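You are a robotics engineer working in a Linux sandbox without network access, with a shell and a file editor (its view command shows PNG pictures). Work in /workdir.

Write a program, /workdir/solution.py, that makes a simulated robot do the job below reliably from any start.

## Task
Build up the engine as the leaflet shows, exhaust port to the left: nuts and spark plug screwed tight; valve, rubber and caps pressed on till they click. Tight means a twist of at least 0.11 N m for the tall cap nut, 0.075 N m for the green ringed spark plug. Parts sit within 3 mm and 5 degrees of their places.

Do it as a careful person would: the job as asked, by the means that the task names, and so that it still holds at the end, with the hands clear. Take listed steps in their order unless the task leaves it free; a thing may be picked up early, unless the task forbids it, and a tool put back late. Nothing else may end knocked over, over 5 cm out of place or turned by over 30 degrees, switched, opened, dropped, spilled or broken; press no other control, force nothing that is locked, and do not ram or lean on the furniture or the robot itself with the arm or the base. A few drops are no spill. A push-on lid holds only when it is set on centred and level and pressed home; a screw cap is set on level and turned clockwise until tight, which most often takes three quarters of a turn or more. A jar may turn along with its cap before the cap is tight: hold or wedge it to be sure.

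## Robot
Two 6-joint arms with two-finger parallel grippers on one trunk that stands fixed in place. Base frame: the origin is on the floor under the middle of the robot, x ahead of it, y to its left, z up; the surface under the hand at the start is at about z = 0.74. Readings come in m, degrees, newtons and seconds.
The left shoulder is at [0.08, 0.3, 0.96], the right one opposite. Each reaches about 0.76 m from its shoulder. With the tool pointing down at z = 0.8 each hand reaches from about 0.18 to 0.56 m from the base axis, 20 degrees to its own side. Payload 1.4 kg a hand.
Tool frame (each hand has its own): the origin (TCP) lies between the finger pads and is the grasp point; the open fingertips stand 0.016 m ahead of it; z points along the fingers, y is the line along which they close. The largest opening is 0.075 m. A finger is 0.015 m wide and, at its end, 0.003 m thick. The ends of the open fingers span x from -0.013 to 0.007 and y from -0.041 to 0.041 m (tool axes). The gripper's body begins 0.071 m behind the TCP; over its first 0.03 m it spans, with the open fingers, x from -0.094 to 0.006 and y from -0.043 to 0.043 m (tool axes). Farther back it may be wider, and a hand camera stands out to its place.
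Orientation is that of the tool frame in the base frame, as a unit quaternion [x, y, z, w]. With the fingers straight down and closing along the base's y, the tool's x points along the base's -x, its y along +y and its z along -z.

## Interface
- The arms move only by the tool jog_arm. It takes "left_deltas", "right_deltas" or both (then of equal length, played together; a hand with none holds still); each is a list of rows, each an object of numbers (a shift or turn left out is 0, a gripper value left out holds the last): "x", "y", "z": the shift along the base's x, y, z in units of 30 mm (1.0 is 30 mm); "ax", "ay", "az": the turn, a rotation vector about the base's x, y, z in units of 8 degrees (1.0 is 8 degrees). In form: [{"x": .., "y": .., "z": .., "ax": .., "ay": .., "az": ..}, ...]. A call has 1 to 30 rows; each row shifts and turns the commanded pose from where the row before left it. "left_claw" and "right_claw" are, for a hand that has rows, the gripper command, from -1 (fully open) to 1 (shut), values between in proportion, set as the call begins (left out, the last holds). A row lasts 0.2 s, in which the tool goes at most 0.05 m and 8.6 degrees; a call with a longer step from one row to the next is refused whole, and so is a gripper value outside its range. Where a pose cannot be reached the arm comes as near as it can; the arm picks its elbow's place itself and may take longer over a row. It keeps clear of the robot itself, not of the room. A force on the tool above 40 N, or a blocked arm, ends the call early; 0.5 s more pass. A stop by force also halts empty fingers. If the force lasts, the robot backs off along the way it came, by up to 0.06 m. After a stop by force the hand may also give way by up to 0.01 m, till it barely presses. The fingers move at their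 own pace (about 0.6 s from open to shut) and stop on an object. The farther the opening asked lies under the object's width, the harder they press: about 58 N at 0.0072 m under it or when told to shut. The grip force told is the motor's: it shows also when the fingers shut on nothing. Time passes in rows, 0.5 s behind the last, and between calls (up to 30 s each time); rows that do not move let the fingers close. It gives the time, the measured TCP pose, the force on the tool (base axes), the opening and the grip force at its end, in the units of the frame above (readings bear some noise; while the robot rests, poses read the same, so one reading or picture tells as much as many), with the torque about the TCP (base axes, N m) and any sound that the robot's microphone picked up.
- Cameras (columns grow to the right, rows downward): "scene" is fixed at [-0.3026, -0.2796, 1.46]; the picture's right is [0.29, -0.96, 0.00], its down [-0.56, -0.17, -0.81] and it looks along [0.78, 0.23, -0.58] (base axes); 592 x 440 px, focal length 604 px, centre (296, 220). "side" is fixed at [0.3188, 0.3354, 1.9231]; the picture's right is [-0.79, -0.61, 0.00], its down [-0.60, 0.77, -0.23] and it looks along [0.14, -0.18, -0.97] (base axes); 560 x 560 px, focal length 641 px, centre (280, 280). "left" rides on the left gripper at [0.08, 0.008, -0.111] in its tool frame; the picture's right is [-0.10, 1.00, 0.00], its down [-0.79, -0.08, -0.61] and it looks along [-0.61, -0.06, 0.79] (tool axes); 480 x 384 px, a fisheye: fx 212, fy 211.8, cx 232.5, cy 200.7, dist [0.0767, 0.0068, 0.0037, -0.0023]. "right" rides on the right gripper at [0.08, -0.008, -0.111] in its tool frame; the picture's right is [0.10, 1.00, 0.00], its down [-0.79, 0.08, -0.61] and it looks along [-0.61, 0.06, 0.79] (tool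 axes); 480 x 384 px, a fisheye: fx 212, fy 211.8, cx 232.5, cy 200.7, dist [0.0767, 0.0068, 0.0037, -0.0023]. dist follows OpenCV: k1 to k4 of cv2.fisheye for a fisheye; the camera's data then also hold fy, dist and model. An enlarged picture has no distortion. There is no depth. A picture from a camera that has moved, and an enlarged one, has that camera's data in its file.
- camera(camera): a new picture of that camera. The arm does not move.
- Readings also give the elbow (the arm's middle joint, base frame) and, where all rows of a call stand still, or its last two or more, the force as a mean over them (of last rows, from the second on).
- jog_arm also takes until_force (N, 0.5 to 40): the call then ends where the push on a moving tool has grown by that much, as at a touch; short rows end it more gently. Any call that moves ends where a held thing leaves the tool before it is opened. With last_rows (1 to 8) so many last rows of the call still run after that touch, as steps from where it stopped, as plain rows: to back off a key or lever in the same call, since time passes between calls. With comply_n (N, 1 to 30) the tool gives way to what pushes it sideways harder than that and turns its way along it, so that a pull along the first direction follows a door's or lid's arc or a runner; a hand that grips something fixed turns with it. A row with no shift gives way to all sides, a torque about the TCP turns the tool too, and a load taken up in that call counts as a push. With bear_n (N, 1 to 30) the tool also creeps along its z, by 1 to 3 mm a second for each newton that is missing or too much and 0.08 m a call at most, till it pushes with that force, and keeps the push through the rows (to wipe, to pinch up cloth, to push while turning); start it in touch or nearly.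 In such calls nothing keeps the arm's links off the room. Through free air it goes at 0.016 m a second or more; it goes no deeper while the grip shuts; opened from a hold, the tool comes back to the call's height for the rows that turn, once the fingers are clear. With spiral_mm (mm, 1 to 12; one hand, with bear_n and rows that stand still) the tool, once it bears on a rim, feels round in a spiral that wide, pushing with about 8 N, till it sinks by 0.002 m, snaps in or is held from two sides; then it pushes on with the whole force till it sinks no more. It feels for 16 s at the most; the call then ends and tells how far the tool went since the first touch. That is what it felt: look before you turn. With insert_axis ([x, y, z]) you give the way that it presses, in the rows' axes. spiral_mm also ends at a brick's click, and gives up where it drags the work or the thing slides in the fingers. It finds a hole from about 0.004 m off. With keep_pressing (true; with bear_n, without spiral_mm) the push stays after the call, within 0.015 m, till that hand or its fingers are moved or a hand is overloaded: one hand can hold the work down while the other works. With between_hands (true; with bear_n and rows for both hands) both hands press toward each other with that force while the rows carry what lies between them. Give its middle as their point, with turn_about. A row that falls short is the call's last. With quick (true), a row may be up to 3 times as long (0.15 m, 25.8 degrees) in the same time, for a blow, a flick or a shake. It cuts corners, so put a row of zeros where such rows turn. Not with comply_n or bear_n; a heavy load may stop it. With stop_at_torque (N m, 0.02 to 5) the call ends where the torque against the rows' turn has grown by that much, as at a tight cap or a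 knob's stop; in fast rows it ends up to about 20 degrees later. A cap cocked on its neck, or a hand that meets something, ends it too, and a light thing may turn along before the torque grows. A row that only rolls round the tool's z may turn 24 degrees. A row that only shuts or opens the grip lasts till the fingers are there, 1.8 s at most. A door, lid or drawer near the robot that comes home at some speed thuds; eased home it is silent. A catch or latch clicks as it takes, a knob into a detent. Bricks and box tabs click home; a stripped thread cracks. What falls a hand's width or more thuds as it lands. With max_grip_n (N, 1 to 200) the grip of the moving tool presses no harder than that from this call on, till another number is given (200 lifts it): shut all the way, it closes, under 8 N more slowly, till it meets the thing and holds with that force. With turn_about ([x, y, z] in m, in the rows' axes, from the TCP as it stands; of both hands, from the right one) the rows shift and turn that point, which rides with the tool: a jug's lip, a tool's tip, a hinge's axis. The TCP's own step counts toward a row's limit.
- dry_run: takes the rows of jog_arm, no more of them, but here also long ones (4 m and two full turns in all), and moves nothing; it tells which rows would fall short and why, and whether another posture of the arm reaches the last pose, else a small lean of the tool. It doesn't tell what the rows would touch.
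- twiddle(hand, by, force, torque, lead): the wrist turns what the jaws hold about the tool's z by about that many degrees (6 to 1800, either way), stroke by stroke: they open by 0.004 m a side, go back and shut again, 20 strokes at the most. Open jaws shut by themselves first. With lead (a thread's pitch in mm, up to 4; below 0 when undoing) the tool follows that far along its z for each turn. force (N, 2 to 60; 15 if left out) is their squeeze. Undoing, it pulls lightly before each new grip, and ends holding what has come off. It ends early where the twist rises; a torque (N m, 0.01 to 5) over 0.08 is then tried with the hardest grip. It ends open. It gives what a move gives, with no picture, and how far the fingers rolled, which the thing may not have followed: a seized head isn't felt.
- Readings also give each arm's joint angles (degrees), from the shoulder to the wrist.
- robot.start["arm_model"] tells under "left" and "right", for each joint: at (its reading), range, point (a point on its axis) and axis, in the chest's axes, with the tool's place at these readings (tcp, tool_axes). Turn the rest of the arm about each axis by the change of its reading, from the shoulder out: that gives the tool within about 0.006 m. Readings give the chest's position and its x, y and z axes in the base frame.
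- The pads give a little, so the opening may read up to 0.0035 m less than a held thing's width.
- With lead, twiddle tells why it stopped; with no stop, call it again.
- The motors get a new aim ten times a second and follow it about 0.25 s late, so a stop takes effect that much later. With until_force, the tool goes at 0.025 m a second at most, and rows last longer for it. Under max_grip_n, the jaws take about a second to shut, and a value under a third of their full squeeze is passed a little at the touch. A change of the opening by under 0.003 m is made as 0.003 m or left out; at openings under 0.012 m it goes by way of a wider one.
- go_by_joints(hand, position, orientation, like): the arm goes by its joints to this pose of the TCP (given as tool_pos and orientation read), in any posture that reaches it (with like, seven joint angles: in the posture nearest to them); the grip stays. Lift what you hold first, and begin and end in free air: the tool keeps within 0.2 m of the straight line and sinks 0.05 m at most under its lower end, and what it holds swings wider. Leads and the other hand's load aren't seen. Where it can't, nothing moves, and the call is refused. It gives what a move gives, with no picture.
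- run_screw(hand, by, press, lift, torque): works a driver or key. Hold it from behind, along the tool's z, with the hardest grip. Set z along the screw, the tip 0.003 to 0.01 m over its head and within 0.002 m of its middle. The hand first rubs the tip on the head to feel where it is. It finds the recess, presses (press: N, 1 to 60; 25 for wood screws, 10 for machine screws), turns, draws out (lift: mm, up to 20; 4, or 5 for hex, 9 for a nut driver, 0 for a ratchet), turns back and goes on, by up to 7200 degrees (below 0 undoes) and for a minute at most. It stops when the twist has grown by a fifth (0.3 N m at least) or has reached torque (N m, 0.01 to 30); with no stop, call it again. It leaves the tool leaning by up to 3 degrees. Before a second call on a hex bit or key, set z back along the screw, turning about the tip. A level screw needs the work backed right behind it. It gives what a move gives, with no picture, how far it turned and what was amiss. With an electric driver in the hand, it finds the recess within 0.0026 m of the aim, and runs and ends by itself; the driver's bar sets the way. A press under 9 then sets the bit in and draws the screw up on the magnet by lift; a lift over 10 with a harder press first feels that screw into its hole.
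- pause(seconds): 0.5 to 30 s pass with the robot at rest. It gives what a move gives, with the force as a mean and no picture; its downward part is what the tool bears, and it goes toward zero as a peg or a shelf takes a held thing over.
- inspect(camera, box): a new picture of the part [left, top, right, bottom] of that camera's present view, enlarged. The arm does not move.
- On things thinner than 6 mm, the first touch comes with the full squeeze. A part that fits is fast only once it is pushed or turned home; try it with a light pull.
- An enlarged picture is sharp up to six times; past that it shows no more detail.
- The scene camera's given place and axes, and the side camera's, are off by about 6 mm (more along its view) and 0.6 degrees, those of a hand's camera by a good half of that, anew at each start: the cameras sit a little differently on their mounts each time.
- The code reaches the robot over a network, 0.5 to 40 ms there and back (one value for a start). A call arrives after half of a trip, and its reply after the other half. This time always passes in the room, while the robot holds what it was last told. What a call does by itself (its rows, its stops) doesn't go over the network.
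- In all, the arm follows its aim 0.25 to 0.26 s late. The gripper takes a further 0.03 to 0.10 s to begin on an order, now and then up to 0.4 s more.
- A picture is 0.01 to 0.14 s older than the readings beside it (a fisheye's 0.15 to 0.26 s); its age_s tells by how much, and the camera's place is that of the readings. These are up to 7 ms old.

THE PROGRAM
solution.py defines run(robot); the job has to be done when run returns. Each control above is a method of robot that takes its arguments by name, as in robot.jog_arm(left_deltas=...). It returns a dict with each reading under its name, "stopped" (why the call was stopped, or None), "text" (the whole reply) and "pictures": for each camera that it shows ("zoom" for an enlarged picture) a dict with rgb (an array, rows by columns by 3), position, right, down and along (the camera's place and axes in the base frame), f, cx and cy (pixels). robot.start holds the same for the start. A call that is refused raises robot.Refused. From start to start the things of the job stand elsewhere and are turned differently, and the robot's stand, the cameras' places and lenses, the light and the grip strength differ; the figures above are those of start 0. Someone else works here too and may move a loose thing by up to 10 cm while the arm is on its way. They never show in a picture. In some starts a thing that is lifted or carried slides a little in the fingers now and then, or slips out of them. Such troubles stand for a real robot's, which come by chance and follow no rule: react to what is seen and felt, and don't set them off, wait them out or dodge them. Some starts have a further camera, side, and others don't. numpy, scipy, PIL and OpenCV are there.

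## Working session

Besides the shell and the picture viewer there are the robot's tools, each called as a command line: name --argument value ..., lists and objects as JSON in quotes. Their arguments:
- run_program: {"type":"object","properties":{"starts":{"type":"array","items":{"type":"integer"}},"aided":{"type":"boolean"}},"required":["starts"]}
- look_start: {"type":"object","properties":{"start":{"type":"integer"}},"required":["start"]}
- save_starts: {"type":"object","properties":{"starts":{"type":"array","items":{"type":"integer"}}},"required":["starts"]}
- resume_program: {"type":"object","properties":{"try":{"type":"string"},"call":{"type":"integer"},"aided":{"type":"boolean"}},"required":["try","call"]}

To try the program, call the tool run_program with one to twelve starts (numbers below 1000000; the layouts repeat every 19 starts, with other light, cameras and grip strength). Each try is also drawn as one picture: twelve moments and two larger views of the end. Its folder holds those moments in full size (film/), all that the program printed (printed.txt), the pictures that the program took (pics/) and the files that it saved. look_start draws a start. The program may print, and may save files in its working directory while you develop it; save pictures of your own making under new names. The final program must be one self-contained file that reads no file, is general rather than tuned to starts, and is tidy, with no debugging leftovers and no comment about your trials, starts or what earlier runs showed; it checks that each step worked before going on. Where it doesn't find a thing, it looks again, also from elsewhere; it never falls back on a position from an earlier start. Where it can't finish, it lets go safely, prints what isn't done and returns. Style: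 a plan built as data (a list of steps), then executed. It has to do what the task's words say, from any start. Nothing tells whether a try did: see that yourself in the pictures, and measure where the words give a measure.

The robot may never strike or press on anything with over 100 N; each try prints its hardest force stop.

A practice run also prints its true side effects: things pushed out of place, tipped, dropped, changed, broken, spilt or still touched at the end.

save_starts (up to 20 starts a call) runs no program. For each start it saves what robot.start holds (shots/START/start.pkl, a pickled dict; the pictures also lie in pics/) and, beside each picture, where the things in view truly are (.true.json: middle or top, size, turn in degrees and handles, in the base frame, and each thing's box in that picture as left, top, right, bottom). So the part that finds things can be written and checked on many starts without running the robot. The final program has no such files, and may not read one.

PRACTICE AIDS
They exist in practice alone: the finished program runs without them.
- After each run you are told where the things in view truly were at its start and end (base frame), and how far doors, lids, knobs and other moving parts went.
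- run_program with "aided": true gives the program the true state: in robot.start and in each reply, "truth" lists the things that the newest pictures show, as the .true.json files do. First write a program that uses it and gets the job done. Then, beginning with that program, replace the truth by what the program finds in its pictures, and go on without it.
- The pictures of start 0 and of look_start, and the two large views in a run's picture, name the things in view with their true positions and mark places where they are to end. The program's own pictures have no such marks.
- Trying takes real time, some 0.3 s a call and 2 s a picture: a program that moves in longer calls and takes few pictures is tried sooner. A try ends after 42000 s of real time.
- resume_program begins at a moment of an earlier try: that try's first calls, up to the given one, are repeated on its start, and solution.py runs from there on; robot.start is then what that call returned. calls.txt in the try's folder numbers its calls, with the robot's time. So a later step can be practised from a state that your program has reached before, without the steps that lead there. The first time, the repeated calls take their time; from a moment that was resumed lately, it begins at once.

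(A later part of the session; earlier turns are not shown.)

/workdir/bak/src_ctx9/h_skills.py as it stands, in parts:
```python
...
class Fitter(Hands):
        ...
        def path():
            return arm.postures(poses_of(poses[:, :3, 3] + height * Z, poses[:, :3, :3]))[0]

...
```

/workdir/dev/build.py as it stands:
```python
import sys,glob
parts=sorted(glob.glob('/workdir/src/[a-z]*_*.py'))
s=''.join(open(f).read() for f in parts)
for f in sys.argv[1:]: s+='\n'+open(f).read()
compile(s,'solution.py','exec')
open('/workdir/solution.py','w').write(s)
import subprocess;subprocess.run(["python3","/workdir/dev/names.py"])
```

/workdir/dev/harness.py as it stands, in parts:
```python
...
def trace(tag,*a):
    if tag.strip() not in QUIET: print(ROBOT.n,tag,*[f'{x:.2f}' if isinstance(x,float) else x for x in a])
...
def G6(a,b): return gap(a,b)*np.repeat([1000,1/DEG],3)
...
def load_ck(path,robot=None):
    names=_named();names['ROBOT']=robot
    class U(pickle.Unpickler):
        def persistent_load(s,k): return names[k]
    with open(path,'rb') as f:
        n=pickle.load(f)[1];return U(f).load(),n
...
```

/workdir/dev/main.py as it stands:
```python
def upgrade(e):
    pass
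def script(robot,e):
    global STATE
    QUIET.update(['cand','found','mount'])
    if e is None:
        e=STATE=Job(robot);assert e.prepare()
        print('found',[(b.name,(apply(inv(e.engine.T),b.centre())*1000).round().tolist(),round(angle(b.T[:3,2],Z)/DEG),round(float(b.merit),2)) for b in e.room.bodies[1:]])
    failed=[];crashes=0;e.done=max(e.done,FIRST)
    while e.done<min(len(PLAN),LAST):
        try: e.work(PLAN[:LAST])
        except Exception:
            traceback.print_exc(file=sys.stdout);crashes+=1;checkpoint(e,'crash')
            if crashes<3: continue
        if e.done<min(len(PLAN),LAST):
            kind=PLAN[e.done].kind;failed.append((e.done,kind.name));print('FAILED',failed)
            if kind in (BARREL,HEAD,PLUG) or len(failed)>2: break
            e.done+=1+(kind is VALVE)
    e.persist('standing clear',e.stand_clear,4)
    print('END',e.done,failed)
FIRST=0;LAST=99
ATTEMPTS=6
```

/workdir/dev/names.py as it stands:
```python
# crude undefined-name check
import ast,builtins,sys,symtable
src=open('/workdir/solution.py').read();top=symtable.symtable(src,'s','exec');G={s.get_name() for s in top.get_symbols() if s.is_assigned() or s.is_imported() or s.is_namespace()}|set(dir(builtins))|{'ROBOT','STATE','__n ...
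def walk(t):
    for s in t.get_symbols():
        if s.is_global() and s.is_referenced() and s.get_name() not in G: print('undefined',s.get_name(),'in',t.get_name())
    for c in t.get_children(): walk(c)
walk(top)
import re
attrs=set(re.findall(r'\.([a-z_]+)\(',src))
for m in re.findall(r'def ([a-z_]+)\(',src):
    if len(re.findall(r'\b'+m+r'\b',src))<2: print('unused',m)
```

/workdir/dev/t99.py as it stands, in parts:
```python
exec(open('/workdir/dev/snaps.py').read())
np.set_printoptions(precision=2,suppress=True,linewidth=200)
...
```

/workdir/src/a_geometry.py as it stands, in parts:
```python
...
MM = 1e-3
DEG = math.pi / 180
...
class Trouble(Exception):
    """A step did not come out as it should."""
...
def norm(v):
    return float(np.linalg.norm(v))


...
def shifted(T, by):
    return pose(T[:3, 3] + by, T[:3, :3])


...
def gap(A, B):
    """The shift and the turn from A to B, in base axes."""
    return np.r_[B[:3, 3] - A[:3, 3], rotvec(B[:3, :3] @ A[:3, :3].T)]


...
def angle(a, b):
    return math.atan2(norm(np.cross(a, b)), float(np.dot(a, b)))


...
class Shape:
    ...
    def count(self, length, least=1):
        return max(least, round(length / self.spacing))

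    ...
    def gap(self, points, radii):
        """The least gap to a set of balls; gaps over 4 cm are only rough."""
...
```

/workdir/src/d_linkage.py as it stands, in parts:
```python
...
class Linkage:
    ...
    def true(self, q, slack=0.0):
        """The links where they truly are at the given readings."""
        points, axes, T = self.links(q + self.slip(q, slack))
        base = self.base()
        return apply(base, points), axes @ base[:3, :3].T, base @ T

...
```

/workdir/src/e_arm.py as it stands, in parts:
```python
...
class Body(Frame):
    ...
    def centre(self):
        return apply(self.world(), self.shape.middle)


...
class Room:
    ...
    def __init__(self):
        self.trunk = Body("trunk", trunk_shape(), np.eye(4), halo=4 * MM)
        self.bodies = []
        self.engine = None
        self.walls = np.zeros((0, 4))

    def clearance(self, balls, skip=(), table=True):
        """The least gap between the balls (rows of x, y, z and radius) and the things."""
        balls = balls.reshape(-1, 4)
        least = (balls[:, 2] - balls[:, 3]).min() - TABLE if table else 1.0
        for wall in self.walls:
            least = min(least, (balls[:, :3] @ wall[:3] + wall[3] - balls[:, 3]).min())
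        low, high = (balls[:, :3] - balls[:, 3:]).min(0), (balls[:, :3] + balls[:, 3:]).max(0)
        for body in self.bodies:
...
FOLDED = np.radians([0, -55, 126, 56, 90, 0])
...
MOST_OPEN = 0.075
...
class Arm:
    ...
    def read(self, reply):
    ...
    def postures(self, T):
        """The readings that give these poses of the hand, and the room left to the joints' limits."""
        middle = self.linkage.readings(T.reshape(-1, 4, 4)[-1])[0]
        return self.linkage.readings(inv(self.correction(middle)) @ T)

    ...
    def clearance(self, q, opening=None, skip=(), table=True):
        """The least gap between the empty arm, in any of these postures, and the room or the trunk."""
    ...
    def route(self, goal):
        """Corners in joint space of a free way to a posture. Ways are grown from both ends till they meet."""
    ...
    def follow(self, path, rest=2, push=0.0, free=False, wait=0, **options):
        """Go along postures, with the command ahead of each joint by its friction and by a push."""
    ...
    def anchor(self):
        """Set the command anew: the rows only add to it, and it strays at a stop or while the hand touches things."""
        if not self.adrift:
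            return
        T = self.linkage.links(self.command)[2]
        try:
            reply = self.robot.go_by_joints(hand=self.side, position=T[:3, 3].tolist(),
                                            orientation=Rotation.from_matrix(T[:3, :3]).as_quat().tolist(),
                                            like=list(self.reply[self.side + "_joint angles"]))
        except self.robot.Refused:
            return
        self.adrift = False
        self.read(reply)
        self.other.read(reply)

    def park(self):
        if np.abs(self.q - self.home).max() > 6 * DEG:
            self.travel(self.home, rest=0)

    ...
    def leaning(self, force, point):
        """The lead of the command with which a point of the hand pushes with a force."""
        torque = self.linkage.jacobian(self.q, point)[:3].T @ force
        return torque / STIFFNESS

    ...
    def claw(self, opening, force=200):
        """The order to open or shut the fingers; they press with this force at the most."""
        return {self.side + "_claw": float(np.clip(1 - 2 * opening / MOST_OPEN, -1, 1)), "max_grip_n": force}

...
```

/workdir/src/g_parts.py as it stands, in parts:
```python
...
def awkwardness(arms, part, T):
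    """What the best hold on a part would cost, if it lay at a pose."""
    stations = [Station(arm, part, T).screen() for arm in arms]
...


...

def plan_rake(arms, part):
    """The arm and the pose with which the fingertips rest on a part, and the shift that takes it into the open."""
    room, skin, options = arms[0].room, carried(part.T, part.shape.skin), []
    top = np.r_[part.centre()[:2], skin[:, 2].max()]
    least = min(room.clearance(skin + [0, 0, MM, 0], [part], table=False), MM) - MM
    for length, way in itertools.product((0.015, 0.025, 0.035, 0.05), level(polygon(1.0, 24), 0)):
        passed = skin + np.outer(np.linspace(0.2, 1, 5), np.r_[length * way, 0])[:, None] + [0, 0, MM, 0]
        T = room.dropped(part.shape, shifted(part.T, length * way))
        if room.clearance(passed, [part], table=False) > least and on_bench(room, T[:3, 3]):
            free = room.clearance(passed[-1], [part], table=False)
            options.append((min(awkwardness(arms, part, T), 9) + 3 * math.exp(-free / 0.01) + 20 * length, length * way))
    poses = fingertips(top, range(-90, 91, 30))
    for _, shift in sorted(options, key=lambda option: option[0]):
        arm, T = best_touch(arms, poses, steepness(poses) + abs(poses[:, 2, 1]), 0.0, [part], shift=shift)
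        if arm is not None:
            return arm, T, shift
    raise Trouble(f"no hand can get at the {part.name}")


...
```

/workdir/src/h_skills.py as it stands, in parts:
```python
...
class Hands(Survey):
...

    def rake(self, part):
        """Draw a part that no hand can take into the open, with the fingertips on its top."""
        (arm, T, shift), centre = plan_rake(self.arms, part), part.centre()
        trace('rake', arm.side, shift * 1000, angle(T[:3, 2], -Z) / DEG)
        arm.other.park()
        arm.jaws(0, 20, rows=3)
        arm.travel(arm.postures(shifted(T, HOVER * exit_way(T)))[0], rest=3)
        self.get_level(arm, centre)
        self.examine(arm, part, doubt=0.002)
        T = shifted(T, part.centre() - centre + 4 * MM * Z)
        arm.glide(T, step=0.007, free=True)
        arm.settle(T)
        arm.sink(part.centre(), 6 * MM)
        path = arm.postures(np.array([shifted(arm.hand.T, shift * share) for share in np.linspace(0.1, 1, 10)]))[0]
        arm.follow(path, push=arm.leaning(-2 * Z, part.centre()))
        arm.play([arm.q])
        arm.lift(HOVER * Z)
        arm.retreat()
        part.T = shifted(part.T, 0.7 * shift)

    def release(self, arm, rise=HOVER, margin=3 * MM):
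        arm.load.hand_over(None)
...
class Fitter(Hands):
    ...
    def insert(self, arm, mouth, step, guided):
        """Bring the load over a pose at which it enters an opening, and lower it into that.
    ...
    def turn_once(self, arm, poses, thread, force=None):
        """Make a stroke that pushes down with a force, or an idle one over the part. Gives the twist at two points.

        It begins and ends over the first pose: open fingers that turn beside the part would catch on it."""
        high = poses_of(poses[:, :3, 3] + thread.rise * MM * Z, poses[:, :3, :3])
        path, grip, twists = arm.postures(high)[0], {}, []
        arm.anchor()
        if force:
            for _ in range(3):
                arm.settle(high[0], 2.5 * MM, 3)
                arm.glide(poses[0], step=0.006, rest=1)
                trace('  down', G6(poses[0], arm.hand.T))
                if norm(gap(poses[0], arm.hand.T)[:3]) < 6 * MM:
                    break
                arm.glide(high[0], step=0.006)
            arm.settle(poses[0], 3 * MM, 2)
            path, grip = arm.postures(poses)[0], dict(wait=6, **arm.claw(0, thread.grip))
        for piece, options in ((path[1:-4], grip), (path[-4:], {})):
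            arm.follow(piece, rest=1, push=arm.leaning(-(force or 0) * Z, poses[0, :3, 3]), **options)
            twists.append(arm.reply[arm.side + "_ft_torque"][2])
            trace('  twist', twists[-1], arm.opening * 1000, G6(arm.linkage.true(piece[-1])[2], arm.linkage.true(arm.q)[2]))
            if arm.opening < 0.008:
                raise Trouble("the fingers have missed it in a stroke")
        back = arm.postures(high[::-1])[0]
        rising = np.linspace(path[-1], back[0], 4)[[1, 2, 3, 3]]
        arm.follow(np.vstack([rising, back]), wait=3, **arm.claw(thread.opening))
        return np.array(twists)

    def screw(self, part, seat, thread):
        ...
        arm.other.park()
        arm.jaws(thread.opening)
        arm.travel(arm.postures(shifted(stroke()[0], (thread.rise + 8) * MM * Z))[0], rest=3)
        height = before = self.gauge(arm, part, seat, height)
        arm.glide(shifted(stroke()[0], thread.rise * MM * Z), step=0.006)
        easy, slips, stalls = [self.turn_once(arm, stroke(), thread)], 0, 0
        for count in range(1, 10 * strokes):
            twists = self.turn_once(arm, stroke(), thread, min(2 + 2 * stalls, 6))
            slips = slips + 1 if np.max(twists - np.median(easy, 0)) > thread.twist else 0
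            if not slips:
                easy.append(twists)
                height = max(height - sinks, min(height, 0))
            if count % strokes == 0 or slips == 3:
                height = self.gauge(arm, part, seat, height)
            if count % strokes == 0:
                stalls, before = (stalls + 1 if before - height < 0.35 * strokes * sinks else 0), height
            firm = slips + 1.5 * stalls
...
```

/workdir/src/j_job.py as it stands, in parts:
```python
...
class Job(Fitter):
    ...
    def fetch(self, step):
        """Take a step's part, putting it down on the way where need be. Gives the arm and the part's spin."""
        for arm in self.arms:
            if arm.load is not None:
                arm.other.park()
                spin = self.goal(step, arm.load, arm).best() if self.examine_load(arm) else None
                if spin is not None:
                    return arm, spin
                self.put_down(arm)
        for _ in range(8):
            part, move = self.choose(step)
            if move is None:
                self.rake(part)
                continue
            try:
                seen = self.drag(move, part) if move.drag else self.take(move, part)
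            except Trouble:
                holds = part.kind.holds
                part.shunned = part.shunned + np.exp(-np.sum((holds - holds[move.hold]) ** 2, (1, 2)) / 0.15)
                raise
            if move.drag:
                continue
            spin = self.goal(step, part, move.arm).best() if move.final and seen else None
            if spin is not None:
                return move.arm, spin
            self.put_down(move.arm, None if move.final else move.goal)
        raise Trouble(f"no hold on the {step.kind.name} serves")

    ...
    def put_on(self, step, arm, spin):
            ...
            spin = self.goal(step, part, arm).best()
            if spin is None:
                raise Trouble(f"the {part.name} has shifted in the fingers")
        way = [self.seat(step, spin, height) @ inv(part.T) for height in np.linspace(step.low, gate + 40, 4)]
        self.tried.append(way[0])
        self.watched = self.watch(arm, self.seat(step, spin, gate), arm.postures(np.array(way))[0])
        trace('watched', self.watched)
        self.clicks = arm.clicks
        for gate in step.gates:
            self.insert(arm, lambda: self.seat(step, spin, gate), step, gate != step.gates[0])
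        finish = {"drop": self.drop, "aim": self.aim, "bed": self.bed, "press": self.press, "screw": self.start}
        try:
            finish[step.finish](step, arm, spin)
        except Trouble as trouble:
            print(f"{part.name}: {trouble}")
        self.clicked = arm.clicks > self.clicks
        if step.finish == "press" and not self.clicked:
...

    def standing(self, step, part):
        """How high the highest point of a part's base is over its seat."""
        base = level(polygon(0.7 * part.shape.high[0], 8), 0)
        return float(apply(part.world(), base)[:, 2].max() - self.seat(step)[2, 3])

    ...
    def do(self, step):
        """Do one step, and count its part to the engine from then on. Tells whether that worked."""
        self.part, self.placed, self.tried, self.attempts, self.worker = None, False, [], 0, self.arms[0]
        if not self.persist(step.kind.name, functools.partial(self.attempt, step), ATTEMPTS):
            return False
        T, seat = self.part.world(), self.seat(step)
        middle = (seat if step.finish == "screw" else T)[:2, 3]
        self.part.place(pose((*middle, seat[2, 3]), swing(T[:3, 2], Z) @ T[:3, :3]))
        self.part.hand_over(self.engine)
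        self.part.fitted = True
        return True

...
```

```bash
cd /workdir; grep -h "heard" runs/075_start*/replies.txt | awk '{print $2}' | sort | uniq -c; grep -n "clicks\|clicked\|\.bench\b\|\.home\b" src/*.py | cut -c1-170; sed -n 288,372p src/h_skills.py
```

```text
     46 jog_arm
src/e_arm.py:117:        self.home = np.r_[math.copysign(45 * DEG, self.linkage.foot[1]), FOLDED[1:]]
src/e_arm.py:120:        self.adrift, self.clicks, self.bench = True, 0, None
src/e_arm.py:296:            self.clicks += any(sound in reply["text"].partition("heard")[2] for sound in ("snap", "click"))
src/e_arm.py:354:        if np.abs(self.q - self.home).max() > 6 * DEG:
src/e_arm.py:355:            self.travel(self.home, rest=0)
src/g_parts.py:288:                   self.arm.apart(path, self.arm.other.home) - 0.005)
src/gr_finder.py:41:        self.shares = hue_shares(cv2.resize(view.soft, None, fx=0.5, fy=0.5, interpolation=cv2.INTER_AREA), view.arm.bench)
src/gs_survey.py:105:            if arm.bench is None and any(view.arm is arm for view in views):
src/gs_survey.py:106:                arm.bench = bench_tint([view for view in views if view.arm is arm], self.bench_cells())
src/j_job.py:11:        self.part, self.worker, self.placed, self.clicks, self.clicked = None, None, False, 0, False
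src/j_job.py:150:        self.clicks = arm.clicks
src/j_job.py:158:        self.clicked = arm.clicks > self.clicks
src/j_job.py:159:        if step.finish == "press" and not self.clicked:
src/j_job.py:190:            if arm.clicks > self.clicks:
src/j_job.py:193:            trace('press', force, arm.clicks, G6(self.seat(step, spin), part.world()), said(arm.reply))
src/j_job.py:229:            trace('standing', height * 1000, self.clicked)
src/j_job.py:230:            if height < 2.5 * MM and (self.clicked or step.finish != "press" or force is None):
src/j_job.py:250:        clicks = arm.clicks
src/j_job.py:253:        self.clicked |= arm.clicks > clicks

    def make_out(self, arm, point):
        """Find the hands' poses and that of the load from scratch."""
        self.orient(arm, point)
        self.watched = self.watched and self.orient(arm.other, point) > 0.55
        self.examine_load(arm)
        if self.watched:
            self.triangulate(arm)

    def line_up(self, arm, point):
        """Find how the load stands to the engine, from a wide picture and close ones. Gives the load's match."""
        part, marks = arm.load, self.marks(point)
        arm.check_load()
        wide = self.wide_view(arm, point)
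        views = self.close_ups(arm, (point + part.centre()) / 2, max(0.04, part.shape.radius + 0.005))
        self.lock_on(wide, marks)
        loose = 1.0 if len(visible(views[0], part, [], 99)[0]) > 30 else 0.15
        free = [arm.hand.doubt(0.002, 0.007), arm.other.hand.doubt(0.0005, 0.001),
                part.doubt(loose * np.array([2, 0.6, 2]) * MM, loose * np.array([1, 3, 2]) * DEG, arm.hand.T[:3, :3])]
        free += [body.doubt((0.3 * MM, 0.3 * MM, 1e-5), (1e-4, 1e-4, 0.3 * DEG)) for body in marks[2:]]
        scene = [(view, body) for view in views + [wide] for body in marks]
        fit(scene, free, reach=1.5 * MM)
        fit([(view, part) for view in views], [part], reach=3 * MM)
        results = fit([(view, part) for view in views] + scene, free, reach=MM)
        trace('line up', np.array(results[:len(views)]).T.ravel(), 'marks', np.array([overall(results[len(views) + k * len(marks):][:len(marks)]) for k in range(len(views) + 1)]), G6(arm.hand.prior, arm.hand.T)[:3], G6(arm.other.hand.prior, arm.other.hand.T)[:3], 'part', G6(part.prior, part.T))
        for view in views: show(view, [part] + marks, 'line up', view.covers)
        arm.learn()
        arm.other.hand.T = arm.other.hand.prior
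        for body in marks[2:]:
            body.T = blend(body.prior, body.T, 0.3 * (overall(results[len(views):]) > 0.75))
        return min([match for match, edges in results[:len(views)] if edges > 20], default=0.0)

    def follow_load(self, arm, point):
        """Keep track of how the load stands to the engine. Tells whether it was made out."""
        if self.line_up(arm, point) > 0.6:
            return True
        self.make_out(arm, point)
        return self.line_up(arm, point) > 0.45

    def align(self, arm, mouth, play, rounds=12):
        """Bring the load in line with a pose some millimetres under it. Gives its height over that pose."""
        part, blind = arm.load, 0
        lever = float(np.clip(part.shape.radius, 0.018, 0.04))
        for count in range(rounds + 1):
            blind += not self.follow_load(arm, mouth()[:3, 3])
            if blind > 2:
                raise Trouble(f"the {part.name} cannot be made out over its seat")
            way, error = arm.sinking(part.world()[:3, 3]), gap(part.world(), part.over(mouth()))
            height = -error[2]
            shoulder = arm.linkage.jacobian(arm.q, part.world()[:3, 3])[:, 1]
            error -= shoulder * error[2] / shoulder[2]
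            trace('off', error[:2] * 1000, 'height', height * 1000, error[3:] / DEG)
            if not 2.5 * MM < height < 10 * MM:
                error[:3] += way * (height - 6 * MM) / -way[2]
            error[3:5] *= max(0, 1 - 1.7 * DEG / max(norm(error[3:5]), 1e-9))
            weights = np.diag([1, 1, 1, lever, lever, lever if part.kind.order else 0])
            weights[:3, :3] -= 0.7 * np.outer(way, way)
            if count == rounds or norm(weights @ error) < play * (1 + count / 16):
                return height
            if norm(weights @ error) > 5 * MM:
                self.bring_to(arm, mouth(), 7 * MM)
            else:
                arm.nudge_by(error, part.world()[:3, 3], weights)

    def bring_to(self, arm, T, height, **options):
        arm.glide(shifted(arm.load.over(T), height * Z) @ inv(arm.load.T), step=0.005, **options)

    def depth_in(self, arm, mouth):
        """How deep the load is in an opening; below zero if it is not in line with it, or not to be made out."""
        if not self.follow_load(arm, mouth()[:3, 3]):
            return -1.0
        error = gap(arm.load.over(mouth()), arm.load.world())
        way = arm.sinking(arm.load.world()[:3, 3])
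        trace('lowered', error * np.repeat([1000, 1 / DEG], 3))
        astray = min(norm(error[:2]), norm(error[:2] - way[:2] * error[2] / way[2]))
        return max(-error[2], 0) if astray < (4 if arm.load.kind.weight else 2.5) * MM else -astray

    def insert(self, arm, mouth, step, guided):
        """Bring the load over a pose at which it enters an opening, and lower it into that.

        A guided load is on the studs already, and cannot be far off."""
        part = arm.load
        for count in range(4):
            arm.anchor()
            if count or not guided:
```

```bash
cd /workdir; cat > /tmp/e1.py <<'E'
import sys;sys.path.insert(0,'/workdir/dev');from sub import *
A='src/e_arm.py';J='src/j_job.py';H='src/h_skills.py';G='src/g_parts.py'
sub(A,'''        self.walls = np.zeros((0, 4))
''','''        self.walls = np.zeros((0, 4))
        self.clicks = 0

    def listen(self, reply):
        """Keep count of the parts that have clicked home, less those that have popped out again."""
        sounds = reply["text"].partition("heard")[2].partition("\\n")[0]
        self.clicks += sounds.count("snap") + sounds.count("click") - sounds.count("pop")
''')
sub(A,'''        self.home = np.r_[math.copysign(45 * DEG, self.linkage.foot[1]), FOLDED[1:]]
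        self.fix,''','''        self.home = FOLDED
        self.fix,''')
sub(A,"self.adrift, self.clicks, self.bench = True, 0, None","self.adrift, self.bench = True, None")
sub(A,'''            self.clicks += any(sound in reply["text"].partition("heard")[2] for sound in ("snap", "click"))
''','''            self.room.listen(reply)
''')
sub(A,'''        self.adrift = False
        self.read(reply)
''','''        self.adrift = False
        self.room.listen(reply)
        self.read(reply)
''')
sub(A,'''    def park(self):
''','''    def find_home(self):
        """Choose where the folded arm rests: as far to its side as the room is known to allow."""
        swivels = np.arange(0 if self.room.engine is None else 45, -31, -5) * DEG * np.sign(self.linkage.foot[1])
        self.home = max((np.r_[swivel, FOLDED[1:]] for swivel in swivels),
                        key=lambda q: min(self.clearance(q[None], MOST_OPEN, [self.load]), 0.015))

    def park(self):
        self.find_home()
''')
sub(J,"self.part, self.worker, self.placed, self.clicks, self.clicked = None, None, False, 0, False","self.part, self.worker, self.placed, self.clicks, self.raked = None, None, False, 0, []")
sub(J,'''        self.clicks = arm.clicks
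        for gate''','''        for gate''')
sub(J,'''        self.clicked = arm.clicks > self.clicks
        if step.finish == "press" and not self.clicked:''','''        if step.finish == "press" and not self.clicked():''')
sub(J,"            if arm.clicks > self.clicks:","            if self.clicked():")
sub(J,"trace('press', force, arm.clicks,","trace('press', force, self.room.clicks,")
sub(J,"height * 1000, self.clicked)","height * 1000, self.clicked())")
sub(J,"(self.clicked or step.finish","(self.clicked() or step.finish")
sub(J,'''        clicks = arm.clicks
''','')
sub(J,'''        self.clicked |= arm.clicks > clicks
''','')
sub(J,'''    def standing(self, step, part):''','''    def clicked(self):
        """Whether something has clicked home in this step."""
        return self.room.clicks > self.clicks

    def standing(self, step, part):''')
sub(J,'''        self.part, self.placed, self.tried, self.attempts, self.worker = None, False, [], 0, self.arms[0]
''','''        self.part, self.placed, self.worker, self.clicks = None, False, self.arms[0], self.room.clicks
        self.attempts, self.tried, self.raked = 0, [], []
''')
sub(J,"                self.rake(part)\n","                self.raked.append(self.rake(part, self.raked))\n")
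sub(H,'''    def rake(self, part):
        """Draw a part that no hand can take into the open, with the fingertips on its top."""
        (arm, T, shift), centre = plan_rake(self.arms, part), part.centre()
''','''    def rake(self, part, tried):
        """Draw a part that no hand can take into the open, with the fingertips on its top. Gives the shift."""
        (arm, T, shift), centre = plan_rake(self.arms, part, tried), part.centre()
''')
sub(H,"arm.follow(path, push=arm.leaning(-2 * Z, part.centre()))","arm.follow(path, push=arm.leaning(-min(2 + len(tried), 5) * Z, part.centre()))")
sub(H,'''        part.T = shifted(part.T, 0.7 * shift)
''','''        part.T = shifted(part.T, 0.7 * shift)
        return shift
''')
sub(G,'''def plan_rake(arms, part):
    """The arm and the pose with which the fingertips rest on a part, and the shift that takes it into the open."""
''','''def plan_rake(arms, part, tried):
    """The arm and the pose with which the fingertips rest on a part, and the shift that takes it into the open.

    Shifts like those that have been tried are the less likely to help."""
''')
sub(G,'''            options.append((min(awkwardness(arms, part, T), 9) + 3 * math.exp(-free / 0.01) + 20 * length, length * way))
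''','''            cost = min(awkwardness(arms, part, T), 9) + 3 * math.exp(-free / 0.01) + 20 * length
            options.append((cost + sum(math.exp(-(angle(way, shift) / 0.3) ** 2) for shift in tried), length * way))
''')
sub(H,'''        for piece, options in ((path[1:-4], grip), (path[-4:], {})):
            arm.follow(piece, rest=1, push=arm.leaning(-(force or 0) * Z, poses[0, :3, 3]), **options)
            twists.append(arm.reply[arm.side + "_ft_torque"][2])
            trace('  twist', twists[-1], arm.opening * 1000, G6(arm.linkage.true(piece[-1])[2], arm.linkage.true(arm.q)[2]))
            if arm.opening < 0.008:
                raise Trouble("the fingers have missed it in a stroke")
        back = arm.postures(high[::-1])[0]
        rising = np.linspace(path[-1], back[0], 4)[[1, 2, 3, 3]]
        arm.follow(np.vstack([rising, back]), wait=3, **arm.claw(thread.opening))
        return np.array(twists)
''','''        for begin, end, options in ((1, len(path) - 4, grip), (len(path) - 4, len(path), {})):
            arm.follow(path[begin:end], rest=1, push=arm.leaning(-(force or 0) * Z, poses[0, :3, 3]), **options)
            twists.append(arm.reply[arm.side + "_ft_torque"][2])
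            astray = gap(*arm.linkage.true(np.array([path[end - 1], arm.q]))[2])
            trace('  twist', twists[-1], arm.opening * 1000, astray * np.repeat([1000, 1 / DEG], 3))
            if arm.opening < 0.008:
                raise Trouble("the fingers have missed it in a stroke")
            if force and norm(astray[:2]) > 4.5 * MM:
                break
        back = arm.postures(high[:end][::-1])[0]
        rising = np.linspace(path[end - 1], back[0], 4)[[1, 2, 3, 3]]
        arm.follow(np.vstack([rising, back]), wait=3, **arm.claw(thread.opening))
        return np.array([twists[0], twists[1] if len(twists) > 1 else np.nan])
''')
sub(H,'''        It begins and ends over the first pose: open fingers that turn beside the part would catch on it."""''','''        It begins and ends over the first pose: open fingers that turn beside the part would catch on it.
        It is cut short where the part, being tight, forces the fingers aside."""''')
sub(H,"np.max(twists - np.median(easy, 0)) > thread.twist","np.nanmax(twists - np.nanmedian(easy, 0)) > thread.twist")
E
python3 /tmp/e1.py; grep -n "def angle" -A4 src/a_geometry.py; grep -n "def gap" -A5 src/a_geometry.py; cat src/gs_survey.py
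```

```text
101:def angle(a, b):
102-    return math.atan2(norm(np.cross(a, b)), float(np.dot(a, b)))
103-
104-
105-def heading(v):
85:def gap(A, B):
86-    """The shift and the turn from A to B, in base axes."""
87-    return np.r_[B[:3, 3] - A[:3, 3], rotvec(B[:3, :3] @ A[:3, :3].T)]
88-
89-
90-def blend(A, B, share):
--
271:    def gap(self, points, radii):
272-        """The least gap to a set of balls; gaps over 4 cm are only rough."""
273-        far = np.linalg.norm(points - np.clip(points, self.low, self.high), axis=1) - radii
274-        near = far < 0.04
275-        if near.any():
276-            far[near] = np.maximum(self.distance(points[near]) - radii[near], np.where(far[near] > 0, far[near], -1))


# ---------------------------------------------------------------- finding the things on the bench

FIXTURES = [BLOCK, BOARD, RACK, LEAFLET]
BIG_THINGS = [[BLOCK, BOARD], [BASE_GASKET], [HEAD_GASKET], [RACK], [BARREL, HEAD], [LEAFLET]]
SMALL_THINGS = [[OIL_CAP, WASHER], [PLUG_CAP], [VALVE, RUBBER, PLUG], [NUT, DOWEL]]


class Survey(Eyes):
    """Looking over the bench."""

    def __init__(self, robot):
        super().__init__(robot)
        self.eyes = []

    def things(self, *sorts):
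        return [body for body in self.room.bodies if getattr(body, "kind", None) in sorts]

    def loose(self, kind):
        return [part for part in self.things(kind) if not part.fitted]

    def nearest_arm(self, point):
        return min(self.arms, key=lambda arm: norm(arm.linkage.foot - point))

    def bench_cells(self):
        grid = np.array(list(itertools.product(np.arange(-0.54, 0.53, 0.025), np.arange(-0.25, 0.33, 0.025))))
        cells = apply(self.engine.T, level(grid, 0.01))
        return cells[(cells[:, 0] > 0.18) & (self.engine.shape.distance(level(grid, 0.014)) > 0.003)]

    def scan(self, cells, times, far=(0.33, 0.45)):
        """Pictures that show each of these points from so many sides. The camera shuns the places of earlier scans."""
        wanted, tries, sides, earlier = np.full(len(cells), times), np.zeros(len(cells)), [], self.eyes
        apart = np.linalg.norm(cells[:, None] - cells, axis=2)

        def want(eyes):
            return sum(6 * np.exp(-np.sum((eyes - eye) ** 2, 1) / 0.12 ** 2) for eye in earlier)

        for _ in range(6 * times):
            worth = wanted * (tries < times)
            if worth.sum() < max(len(cells) / 30, 1):
                return
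            chosen = np.argmax((apart < 0.2) @ worth * (worth > 0))
            target = cells[chosen]
            tries[apart[chosen] < 0.09] += 1
            arm = self.nearest_arm(target)
            arm.other.park()
            covers = self.covers(arm) + [self.room.trunk]
            if not arm.face(target, far, (45, 90), want, lambda eye: unhidden(eye, target[None], covers)[0]):
                continue
            views = [arm.picture(target, 0.3)]
            earlier.append(views[0].eye())
            way = earlier[-1] - cells
            local = apply(inv(views[0].frame.world()), cells)
            todo = (wanted > 0) & (np.linalg.norm(way, axis=1) < 0.55) & (unit(way)[:, 2] > 0.6)
            todo &= np.all(np.abs(local[:, :2]) < local[:, 2:] * [1.3, 1.0], axis=1)
            for side in sides:
                todo &= np.sum(side * unit(way), 1) < math.cos(15 * DEG)
            todo[todo] = unhidden(earlier[-1], cells[todo], covers + views[0].covers)
            todo &= past_balls(earlier[-1], cells, views[0].limbs)
            sides.append(np.zeros_like(cells))
            while todo.any() and len(views) < 9:
                gain = (apart < 0.1) @ (todo * 1.0) * todo
                if gain.max() < 6 and len(views) > 1:
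                    break
                views.append(arm.picture(cells[todo & (apart[gain.argmax()] < 0.1)].mean(0), 0.11))
                shown = todo & views[-1].inside(views[-1].project(cells), 25)
                wanted[shown] -= 1
                sides[-1][shown] = unit(way[shown])
                todo[shown], todo[gain.argmax()] = False, False
            yield from views

    def close_views(self, part, count):
        """A wide and a close picture of a part from each of so many sides; one of them shows an end of it."""
        point, radius, axis, ways = part.centre(), part.shape.radius, part.world()[:3, 2], []
        ring = point + level(np.vstack([polygon(0.7 * radius, 6), [0, 0]]), 0)

        def want(eyes):
            way = unit(eyes - point)
            return sum((5 * np.exp(-np.sum((way - old) ** 2, 1) / 0.35 ** 2) for old in ways), 3 * np.maximum(0.6 - abs(way @ axis), 0))

        for _ in range(count):
            for share, arm in itertools.product((0.8, 0.4), sorted(self.arms, key=lambda one: norm(one.linkage.foot - point))):
                covers = [body for body in self.room.bodies if body.shape.distance(apply(inv(body.world()), point[None]))[0] > 0
                          and body is not part] + [self.room.trunk]
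                arm.other.park()
                if arm.face(point, (0.17 + radius, 0.3 + radius), (40, 90), want, lambda eye: unhidden(eye, ring, covers).mean() > share):
                    yield from (arm.picture(point, 0.2), arm.picture(point, radius + 0.025))
                    ways.append(unit(apply(arm.hand.T, arm.mount[:3, 3]) - point))
                    break

    def hints(self):
        """Where things are likely to be, going by those that have been found."""
        hints = []
        for board in self.things(BOARD):
            hints += [(WASHER, board.T @ pose((x * MM, y * MM, 0.015))) for x, y in WASHER_RIBS]
            hints += [(NUT, board.T @ pose((x * MM, y * MM, 0.008))) for x, y in PEGS[:4]]
        for gasket in self.loose(BASE_GASKET) + self.loose(HEAD_GASKET):
            hints += [(RACK, pose((*gasket.T[:2, 3], TABLE), rot(Z * (heading(gasket.T[:3, 0]) + k * math.pi / 2))) @ pose(0.06 * X))
                      for k in range(4)]
        return hints

    def finder(self, views, sought):
        for arm in self.arms:
            if arm.bench is None and any(view.arm is arm for view in views):
                arm.bench = bench_tint([view for view in views if view.arm is arm], self.bench_cells())
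        return Finder(self.room, views, sought)

    def survey(self, cells, far=(0.33, 0.45), sought=None):
        """Look over these points of the bench for all the things that are not yet known."""
        views = list(self.scan(cells, 2, far))
        self.room.bodies = [body for body in self.room.bodies if body.name != "unknown"]
        finder = self.finder(views, sought)
        for groups in (BIG_THINGS, SMALL_THINGS):
            for group in groups:
                wanted = [sort for sort in group for _ in range(sort.count - len(self.things(sort)))]
                if wanted:
                    finder.find(wanted, self.hints())
            if groups is BIG_THINGS:
                finder.align(self.things(*FIXTURES))

    def find_port(self, barrel, views):
        """Turn the barrel by quarter turns, till its exhaust port is where the pictures show the grey of its top face."""
        grey, shown, quarters = np.full(4, 2.5), np.full(4, 10), [turn(Z, k * math.pi / 2) for k in range(4)]
        for view in views:
            bare = Body("barrel", BARE_BARREL, barrel.T)
            covers = view.covers + [bare] + [body for body in self.room.bodies if body is not barrel]
            fit([(view, bare)], [bare.doubt(2 * MM, 0.5 * DEG)], covers, reach=4 * MM)
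            face = view.tints(apply(bare.T, BARREL_FACE), covers)
            for k, quarter in enumerate(quarters if len(face) > 5 else []):
                port = Body("port", PORT, bare.T @ quarter)
                off = view.tints(apply(port.T, PORT_BACK), covers + [port]) - np.median(face, 0)
                grey[k] += np.exp(-np.sum((off[:, :2] / 0.12) ** 2, 1)) @ np.clip((off[:, 2] + 0.85) / 0.3, 0, 1)
                shown[k] += len(off)
            second, first = np.sort(grey / shown)[-2:]
            trace('port', grey / shown, shown)
            if first > max(0.3, 3.5 * second) or first > 0.5 and second < 0.26:
                break
        barrel.T = barrel.T @ quarters[np.argmax(grey / shown)]

    def look_at(self, part):
        """Find a loose part anew from close by, however it lies. Gives None if it is not there.

        A faint find holds only if pictures from further sides bear it out."""
        further, last = self.close_views(part, 7), None
        views = list(itertools.islice(further, 4))
        if not views:
            return part
        self.room.bodies.remove(part)
        while views:
            finder, hint = self.finder(views, part.kind), (last or part).rested(self.room)
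            finder.align([body for body in self.things(*FIXTURES) if norm(body.centre() - part.centre()) < 0.25])
            found = next(iter(finder.find([part.kind], [(part.kind, hint)], [part.centre()], 0.52)), None)
            for view in views[1::2]: show(view, [found] if found else [], 'look at')
            trace('look at', part.name, found and (gap(part.T, found.T) * np.repeat([1000, 1 / DEG], 3), round(float(found.merit), 2)))
            if found is None:
                break
            again = last and norm(found.centre() - last.centre()) < 4 * MM and angle(found.T[:3, 2], last.T[:3, 2]) < 10 * DEG
            if found.merit > (0.64 if again else 0.8):
                found.T = found.rested(self.room, 4 * DEG)
                if part.kind is BARREL:
                    self.find_port(found, itertools.islice(itertools.chain(views, further), 1, None, 2))
                return found
            views, last = list(itertools.islice(further, 4)), found
            self.room.bodies.remove(found)
        return None

    def search(self, kind, last):
        """Look for a part round the place where it was last known to be, and then all over the bench."""
        cells = self.bench_cells()
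        nearby = [] if last is None else [(cells[np.linalg.norm((cells - last)[:, :2], axis=1) < 0.15], (0.26, 0.38))]
        for area, far in nearby + [(cells, (0.33, 0.45)), (cells, (0.26, 0.36))]:
            self.survey(area, far, kind)
            for part in self.loose(kind):
                part = self.look_at(part)
                if part is not None:
                    return part
        raise Trouble(f"no {kind.name} is to be found")
```

```bash
cd /workdir; cat > /tmp/t1.py <<'E'
import os;os.chdir('/workdir/dev')
exec(open('snaps.py').read())
for f in [sorted(glob.glob('/workdir/runs/075_start78/ck_*'))[0]]+[sorted(glob.glob(d+'/ck_*'),key=lambda f:int(f.split('_')[-1][:-4]))[0] for d in sorted(glob.glob('/workdir/runs/075_*'))[1:]]:
    e,n=load_ck(f,None)
    for a in e.arms: a.find_home()
    print(f[-28:],[(round(a.home[0]/DEG),round(a.clearance(a.home[None],MOST_OPEN),3)) for a in e.arms], len(e.arms[0].route(e.arms[0].home)))
E
python3 /tmp/t1.py
```

```text
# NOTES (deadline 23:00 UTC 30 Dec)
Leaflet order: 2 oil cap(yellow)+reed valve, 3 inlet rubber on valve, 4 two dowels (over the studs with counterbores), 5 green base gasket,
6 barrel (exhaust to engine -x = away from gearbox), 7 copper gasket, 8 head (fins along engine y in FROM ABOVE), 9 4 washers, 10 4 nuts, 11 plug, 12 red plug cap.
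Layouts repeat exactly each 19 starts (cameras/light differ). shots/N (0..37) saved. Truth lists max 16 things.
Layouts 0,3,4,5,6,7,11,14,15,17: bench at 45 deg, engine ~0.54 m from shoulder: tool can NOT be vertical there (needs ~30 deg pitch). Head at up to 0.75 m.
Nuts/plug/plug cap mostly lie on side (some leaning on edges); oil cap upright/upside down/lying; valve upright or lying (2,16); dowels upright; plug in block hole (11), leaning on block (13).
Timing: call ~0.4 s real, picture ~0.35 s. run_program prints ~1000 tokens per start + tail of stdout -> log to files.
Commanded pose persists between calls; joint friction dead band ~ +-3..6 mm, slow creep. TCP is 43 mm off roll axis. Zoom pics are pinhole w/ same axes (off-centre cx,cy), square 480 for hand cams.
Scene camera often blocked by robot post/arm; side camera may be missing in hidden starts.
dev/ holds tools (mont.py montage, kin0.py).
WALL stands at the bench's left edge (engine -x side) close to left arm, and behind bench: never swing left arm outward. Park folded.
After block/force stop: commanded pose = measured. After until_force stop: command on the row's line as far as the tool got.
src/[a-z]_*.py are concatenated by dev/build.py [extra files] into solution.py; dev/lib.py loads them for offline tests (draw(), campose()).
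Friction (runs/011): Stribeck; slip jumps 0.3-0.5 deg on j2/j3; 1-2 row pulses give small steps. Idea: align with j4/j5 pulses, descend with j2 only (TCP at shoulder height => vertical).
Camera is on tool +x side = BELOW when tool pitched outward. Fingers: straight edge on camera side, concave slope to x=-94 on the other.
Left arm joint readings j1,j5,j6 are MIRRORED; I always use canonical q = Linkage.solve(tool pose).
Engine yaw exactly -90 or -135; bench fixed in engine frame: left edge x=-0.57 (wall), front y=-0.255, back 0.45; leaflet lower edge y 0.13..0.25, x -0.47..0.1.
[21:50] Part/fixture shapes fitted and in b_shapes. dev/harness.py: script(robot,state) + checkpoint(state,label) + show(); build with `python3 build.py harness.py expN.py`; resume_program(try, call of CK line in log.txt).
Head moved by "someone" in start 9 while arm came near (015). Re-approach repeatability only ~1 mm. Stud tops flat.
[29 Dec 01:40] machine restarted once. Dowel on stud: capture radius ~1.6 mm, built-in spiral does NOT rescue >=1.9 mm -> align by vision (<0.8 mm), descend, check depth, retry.
dev/lay9.py: hard-coded layout 9 + plan() helper for physics tests. src/h_skills.py: take / line_up / insert.
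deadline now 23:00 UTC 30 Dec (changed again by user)
[29 Dec] tracked command was 2.5 mm off (start offset/drift) -> anchor at start, after stops (both arms). Elbow 1.4 mm/deg when stretched. FT cannot give the lead. dev/snaps.py: Run('058').load/redo; harness SNAP=(run,n)
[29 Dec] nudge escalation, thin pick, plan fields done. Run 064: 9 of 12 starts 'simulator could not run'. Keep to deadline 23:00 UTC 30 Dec
[29 Dec 09:00] sandbox RAM 4 GB: survey peak cut 450->230 MB (12 parallel runs died). Fixed blind line_up (own camera cover). Gaskets: no skew, stopovers on rack. arm-arm margin 22 mm.
dev/t62.py (bash par.sh t62.py; ONLY=head) = offline feasibility; dev/vs.py RUN 612-638 cols scale = overlay sheet in /tmp/a.png. Resuming a resumed try diverged once (063).
[29 Dec 10:00] gearbox model refitted (false edges caused mis-lock); line_up takes wide+close; shake when stuck; watcher search unlimited; dev main continues past failed steps. ~1.2 s real per call, starts run in parallel
[29 Dec 13:10] run 066 analysis: watcher arm creeps 3 mm (must re-read both arms); dowel tilt mirror ambiguity; strokes drift 0.4 mm each till fingers miss. dev/scr.py RUN = screw digest; . dev/seg.sh; seg START a b (066 log segment). A 12-start batch = 3 h.
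[29 Dec 14:00] upside-down oil cap: let go tipped at 108 deg. screw code verified (068). Batch 069 = starts 20-37
[29 Dec] batch 069: 21,28,30,37 whole job OK (first successes/075_start78/ck_31.2_30.pkl [(15, 0.022), (-45, 0.022)] 2
075_start79/ck_106.0_105.pkl [(45, 0.028), (-45, 0.023)] 2
075_start83/ck_193.2_140.pkl [(45, 0.023), (-45, 0.028)] 2
075_start84/ck_147.9_135.pkl [(30, 0.024), (-45, 0.025)] 2
075_start85/ck_140.2_126.pkl [(30, 0.024), (-45, 0.024)] 2
075_start86/ck_136.6_126.pkl [(45, 0.02), (-45, 0.023)] 2
/075_start87/ck_103.7_99.pkl [(45, 0.024), (-45, 0.022)] 2
075_start88/ck_130.9_121.pkl [(45, 0.022), (-45, 0.023)] 2
075_start89/ck_123.4_125.pkl [(45, 0.024), (-45, 0.021)] 2
075_start90/ck_185.1_123.pkl [(45, 0.021), (-45, 0.025)] 2
075_start93/ck_113.1_102.pkl [(45, 0.024), (-45, 0.03)] 2
075_start94/ck_125.3_122.pkl [(45, 0.025), (-45, 0.023)] 2
```

```bash
cd /workdir; df -h . | tail -1; du -sh runs/075_start79 runs
rm -rf runs/075_*/pics; cp -r src bak/src_076; cd dev; python3 build.py harness.py main.py
```

```text
/dev/vda        252G   14G   69G  17% /
387M	runs/075_start79
11G	runs
undefined SNAP in restore
unused __getattr__
unused pack
```

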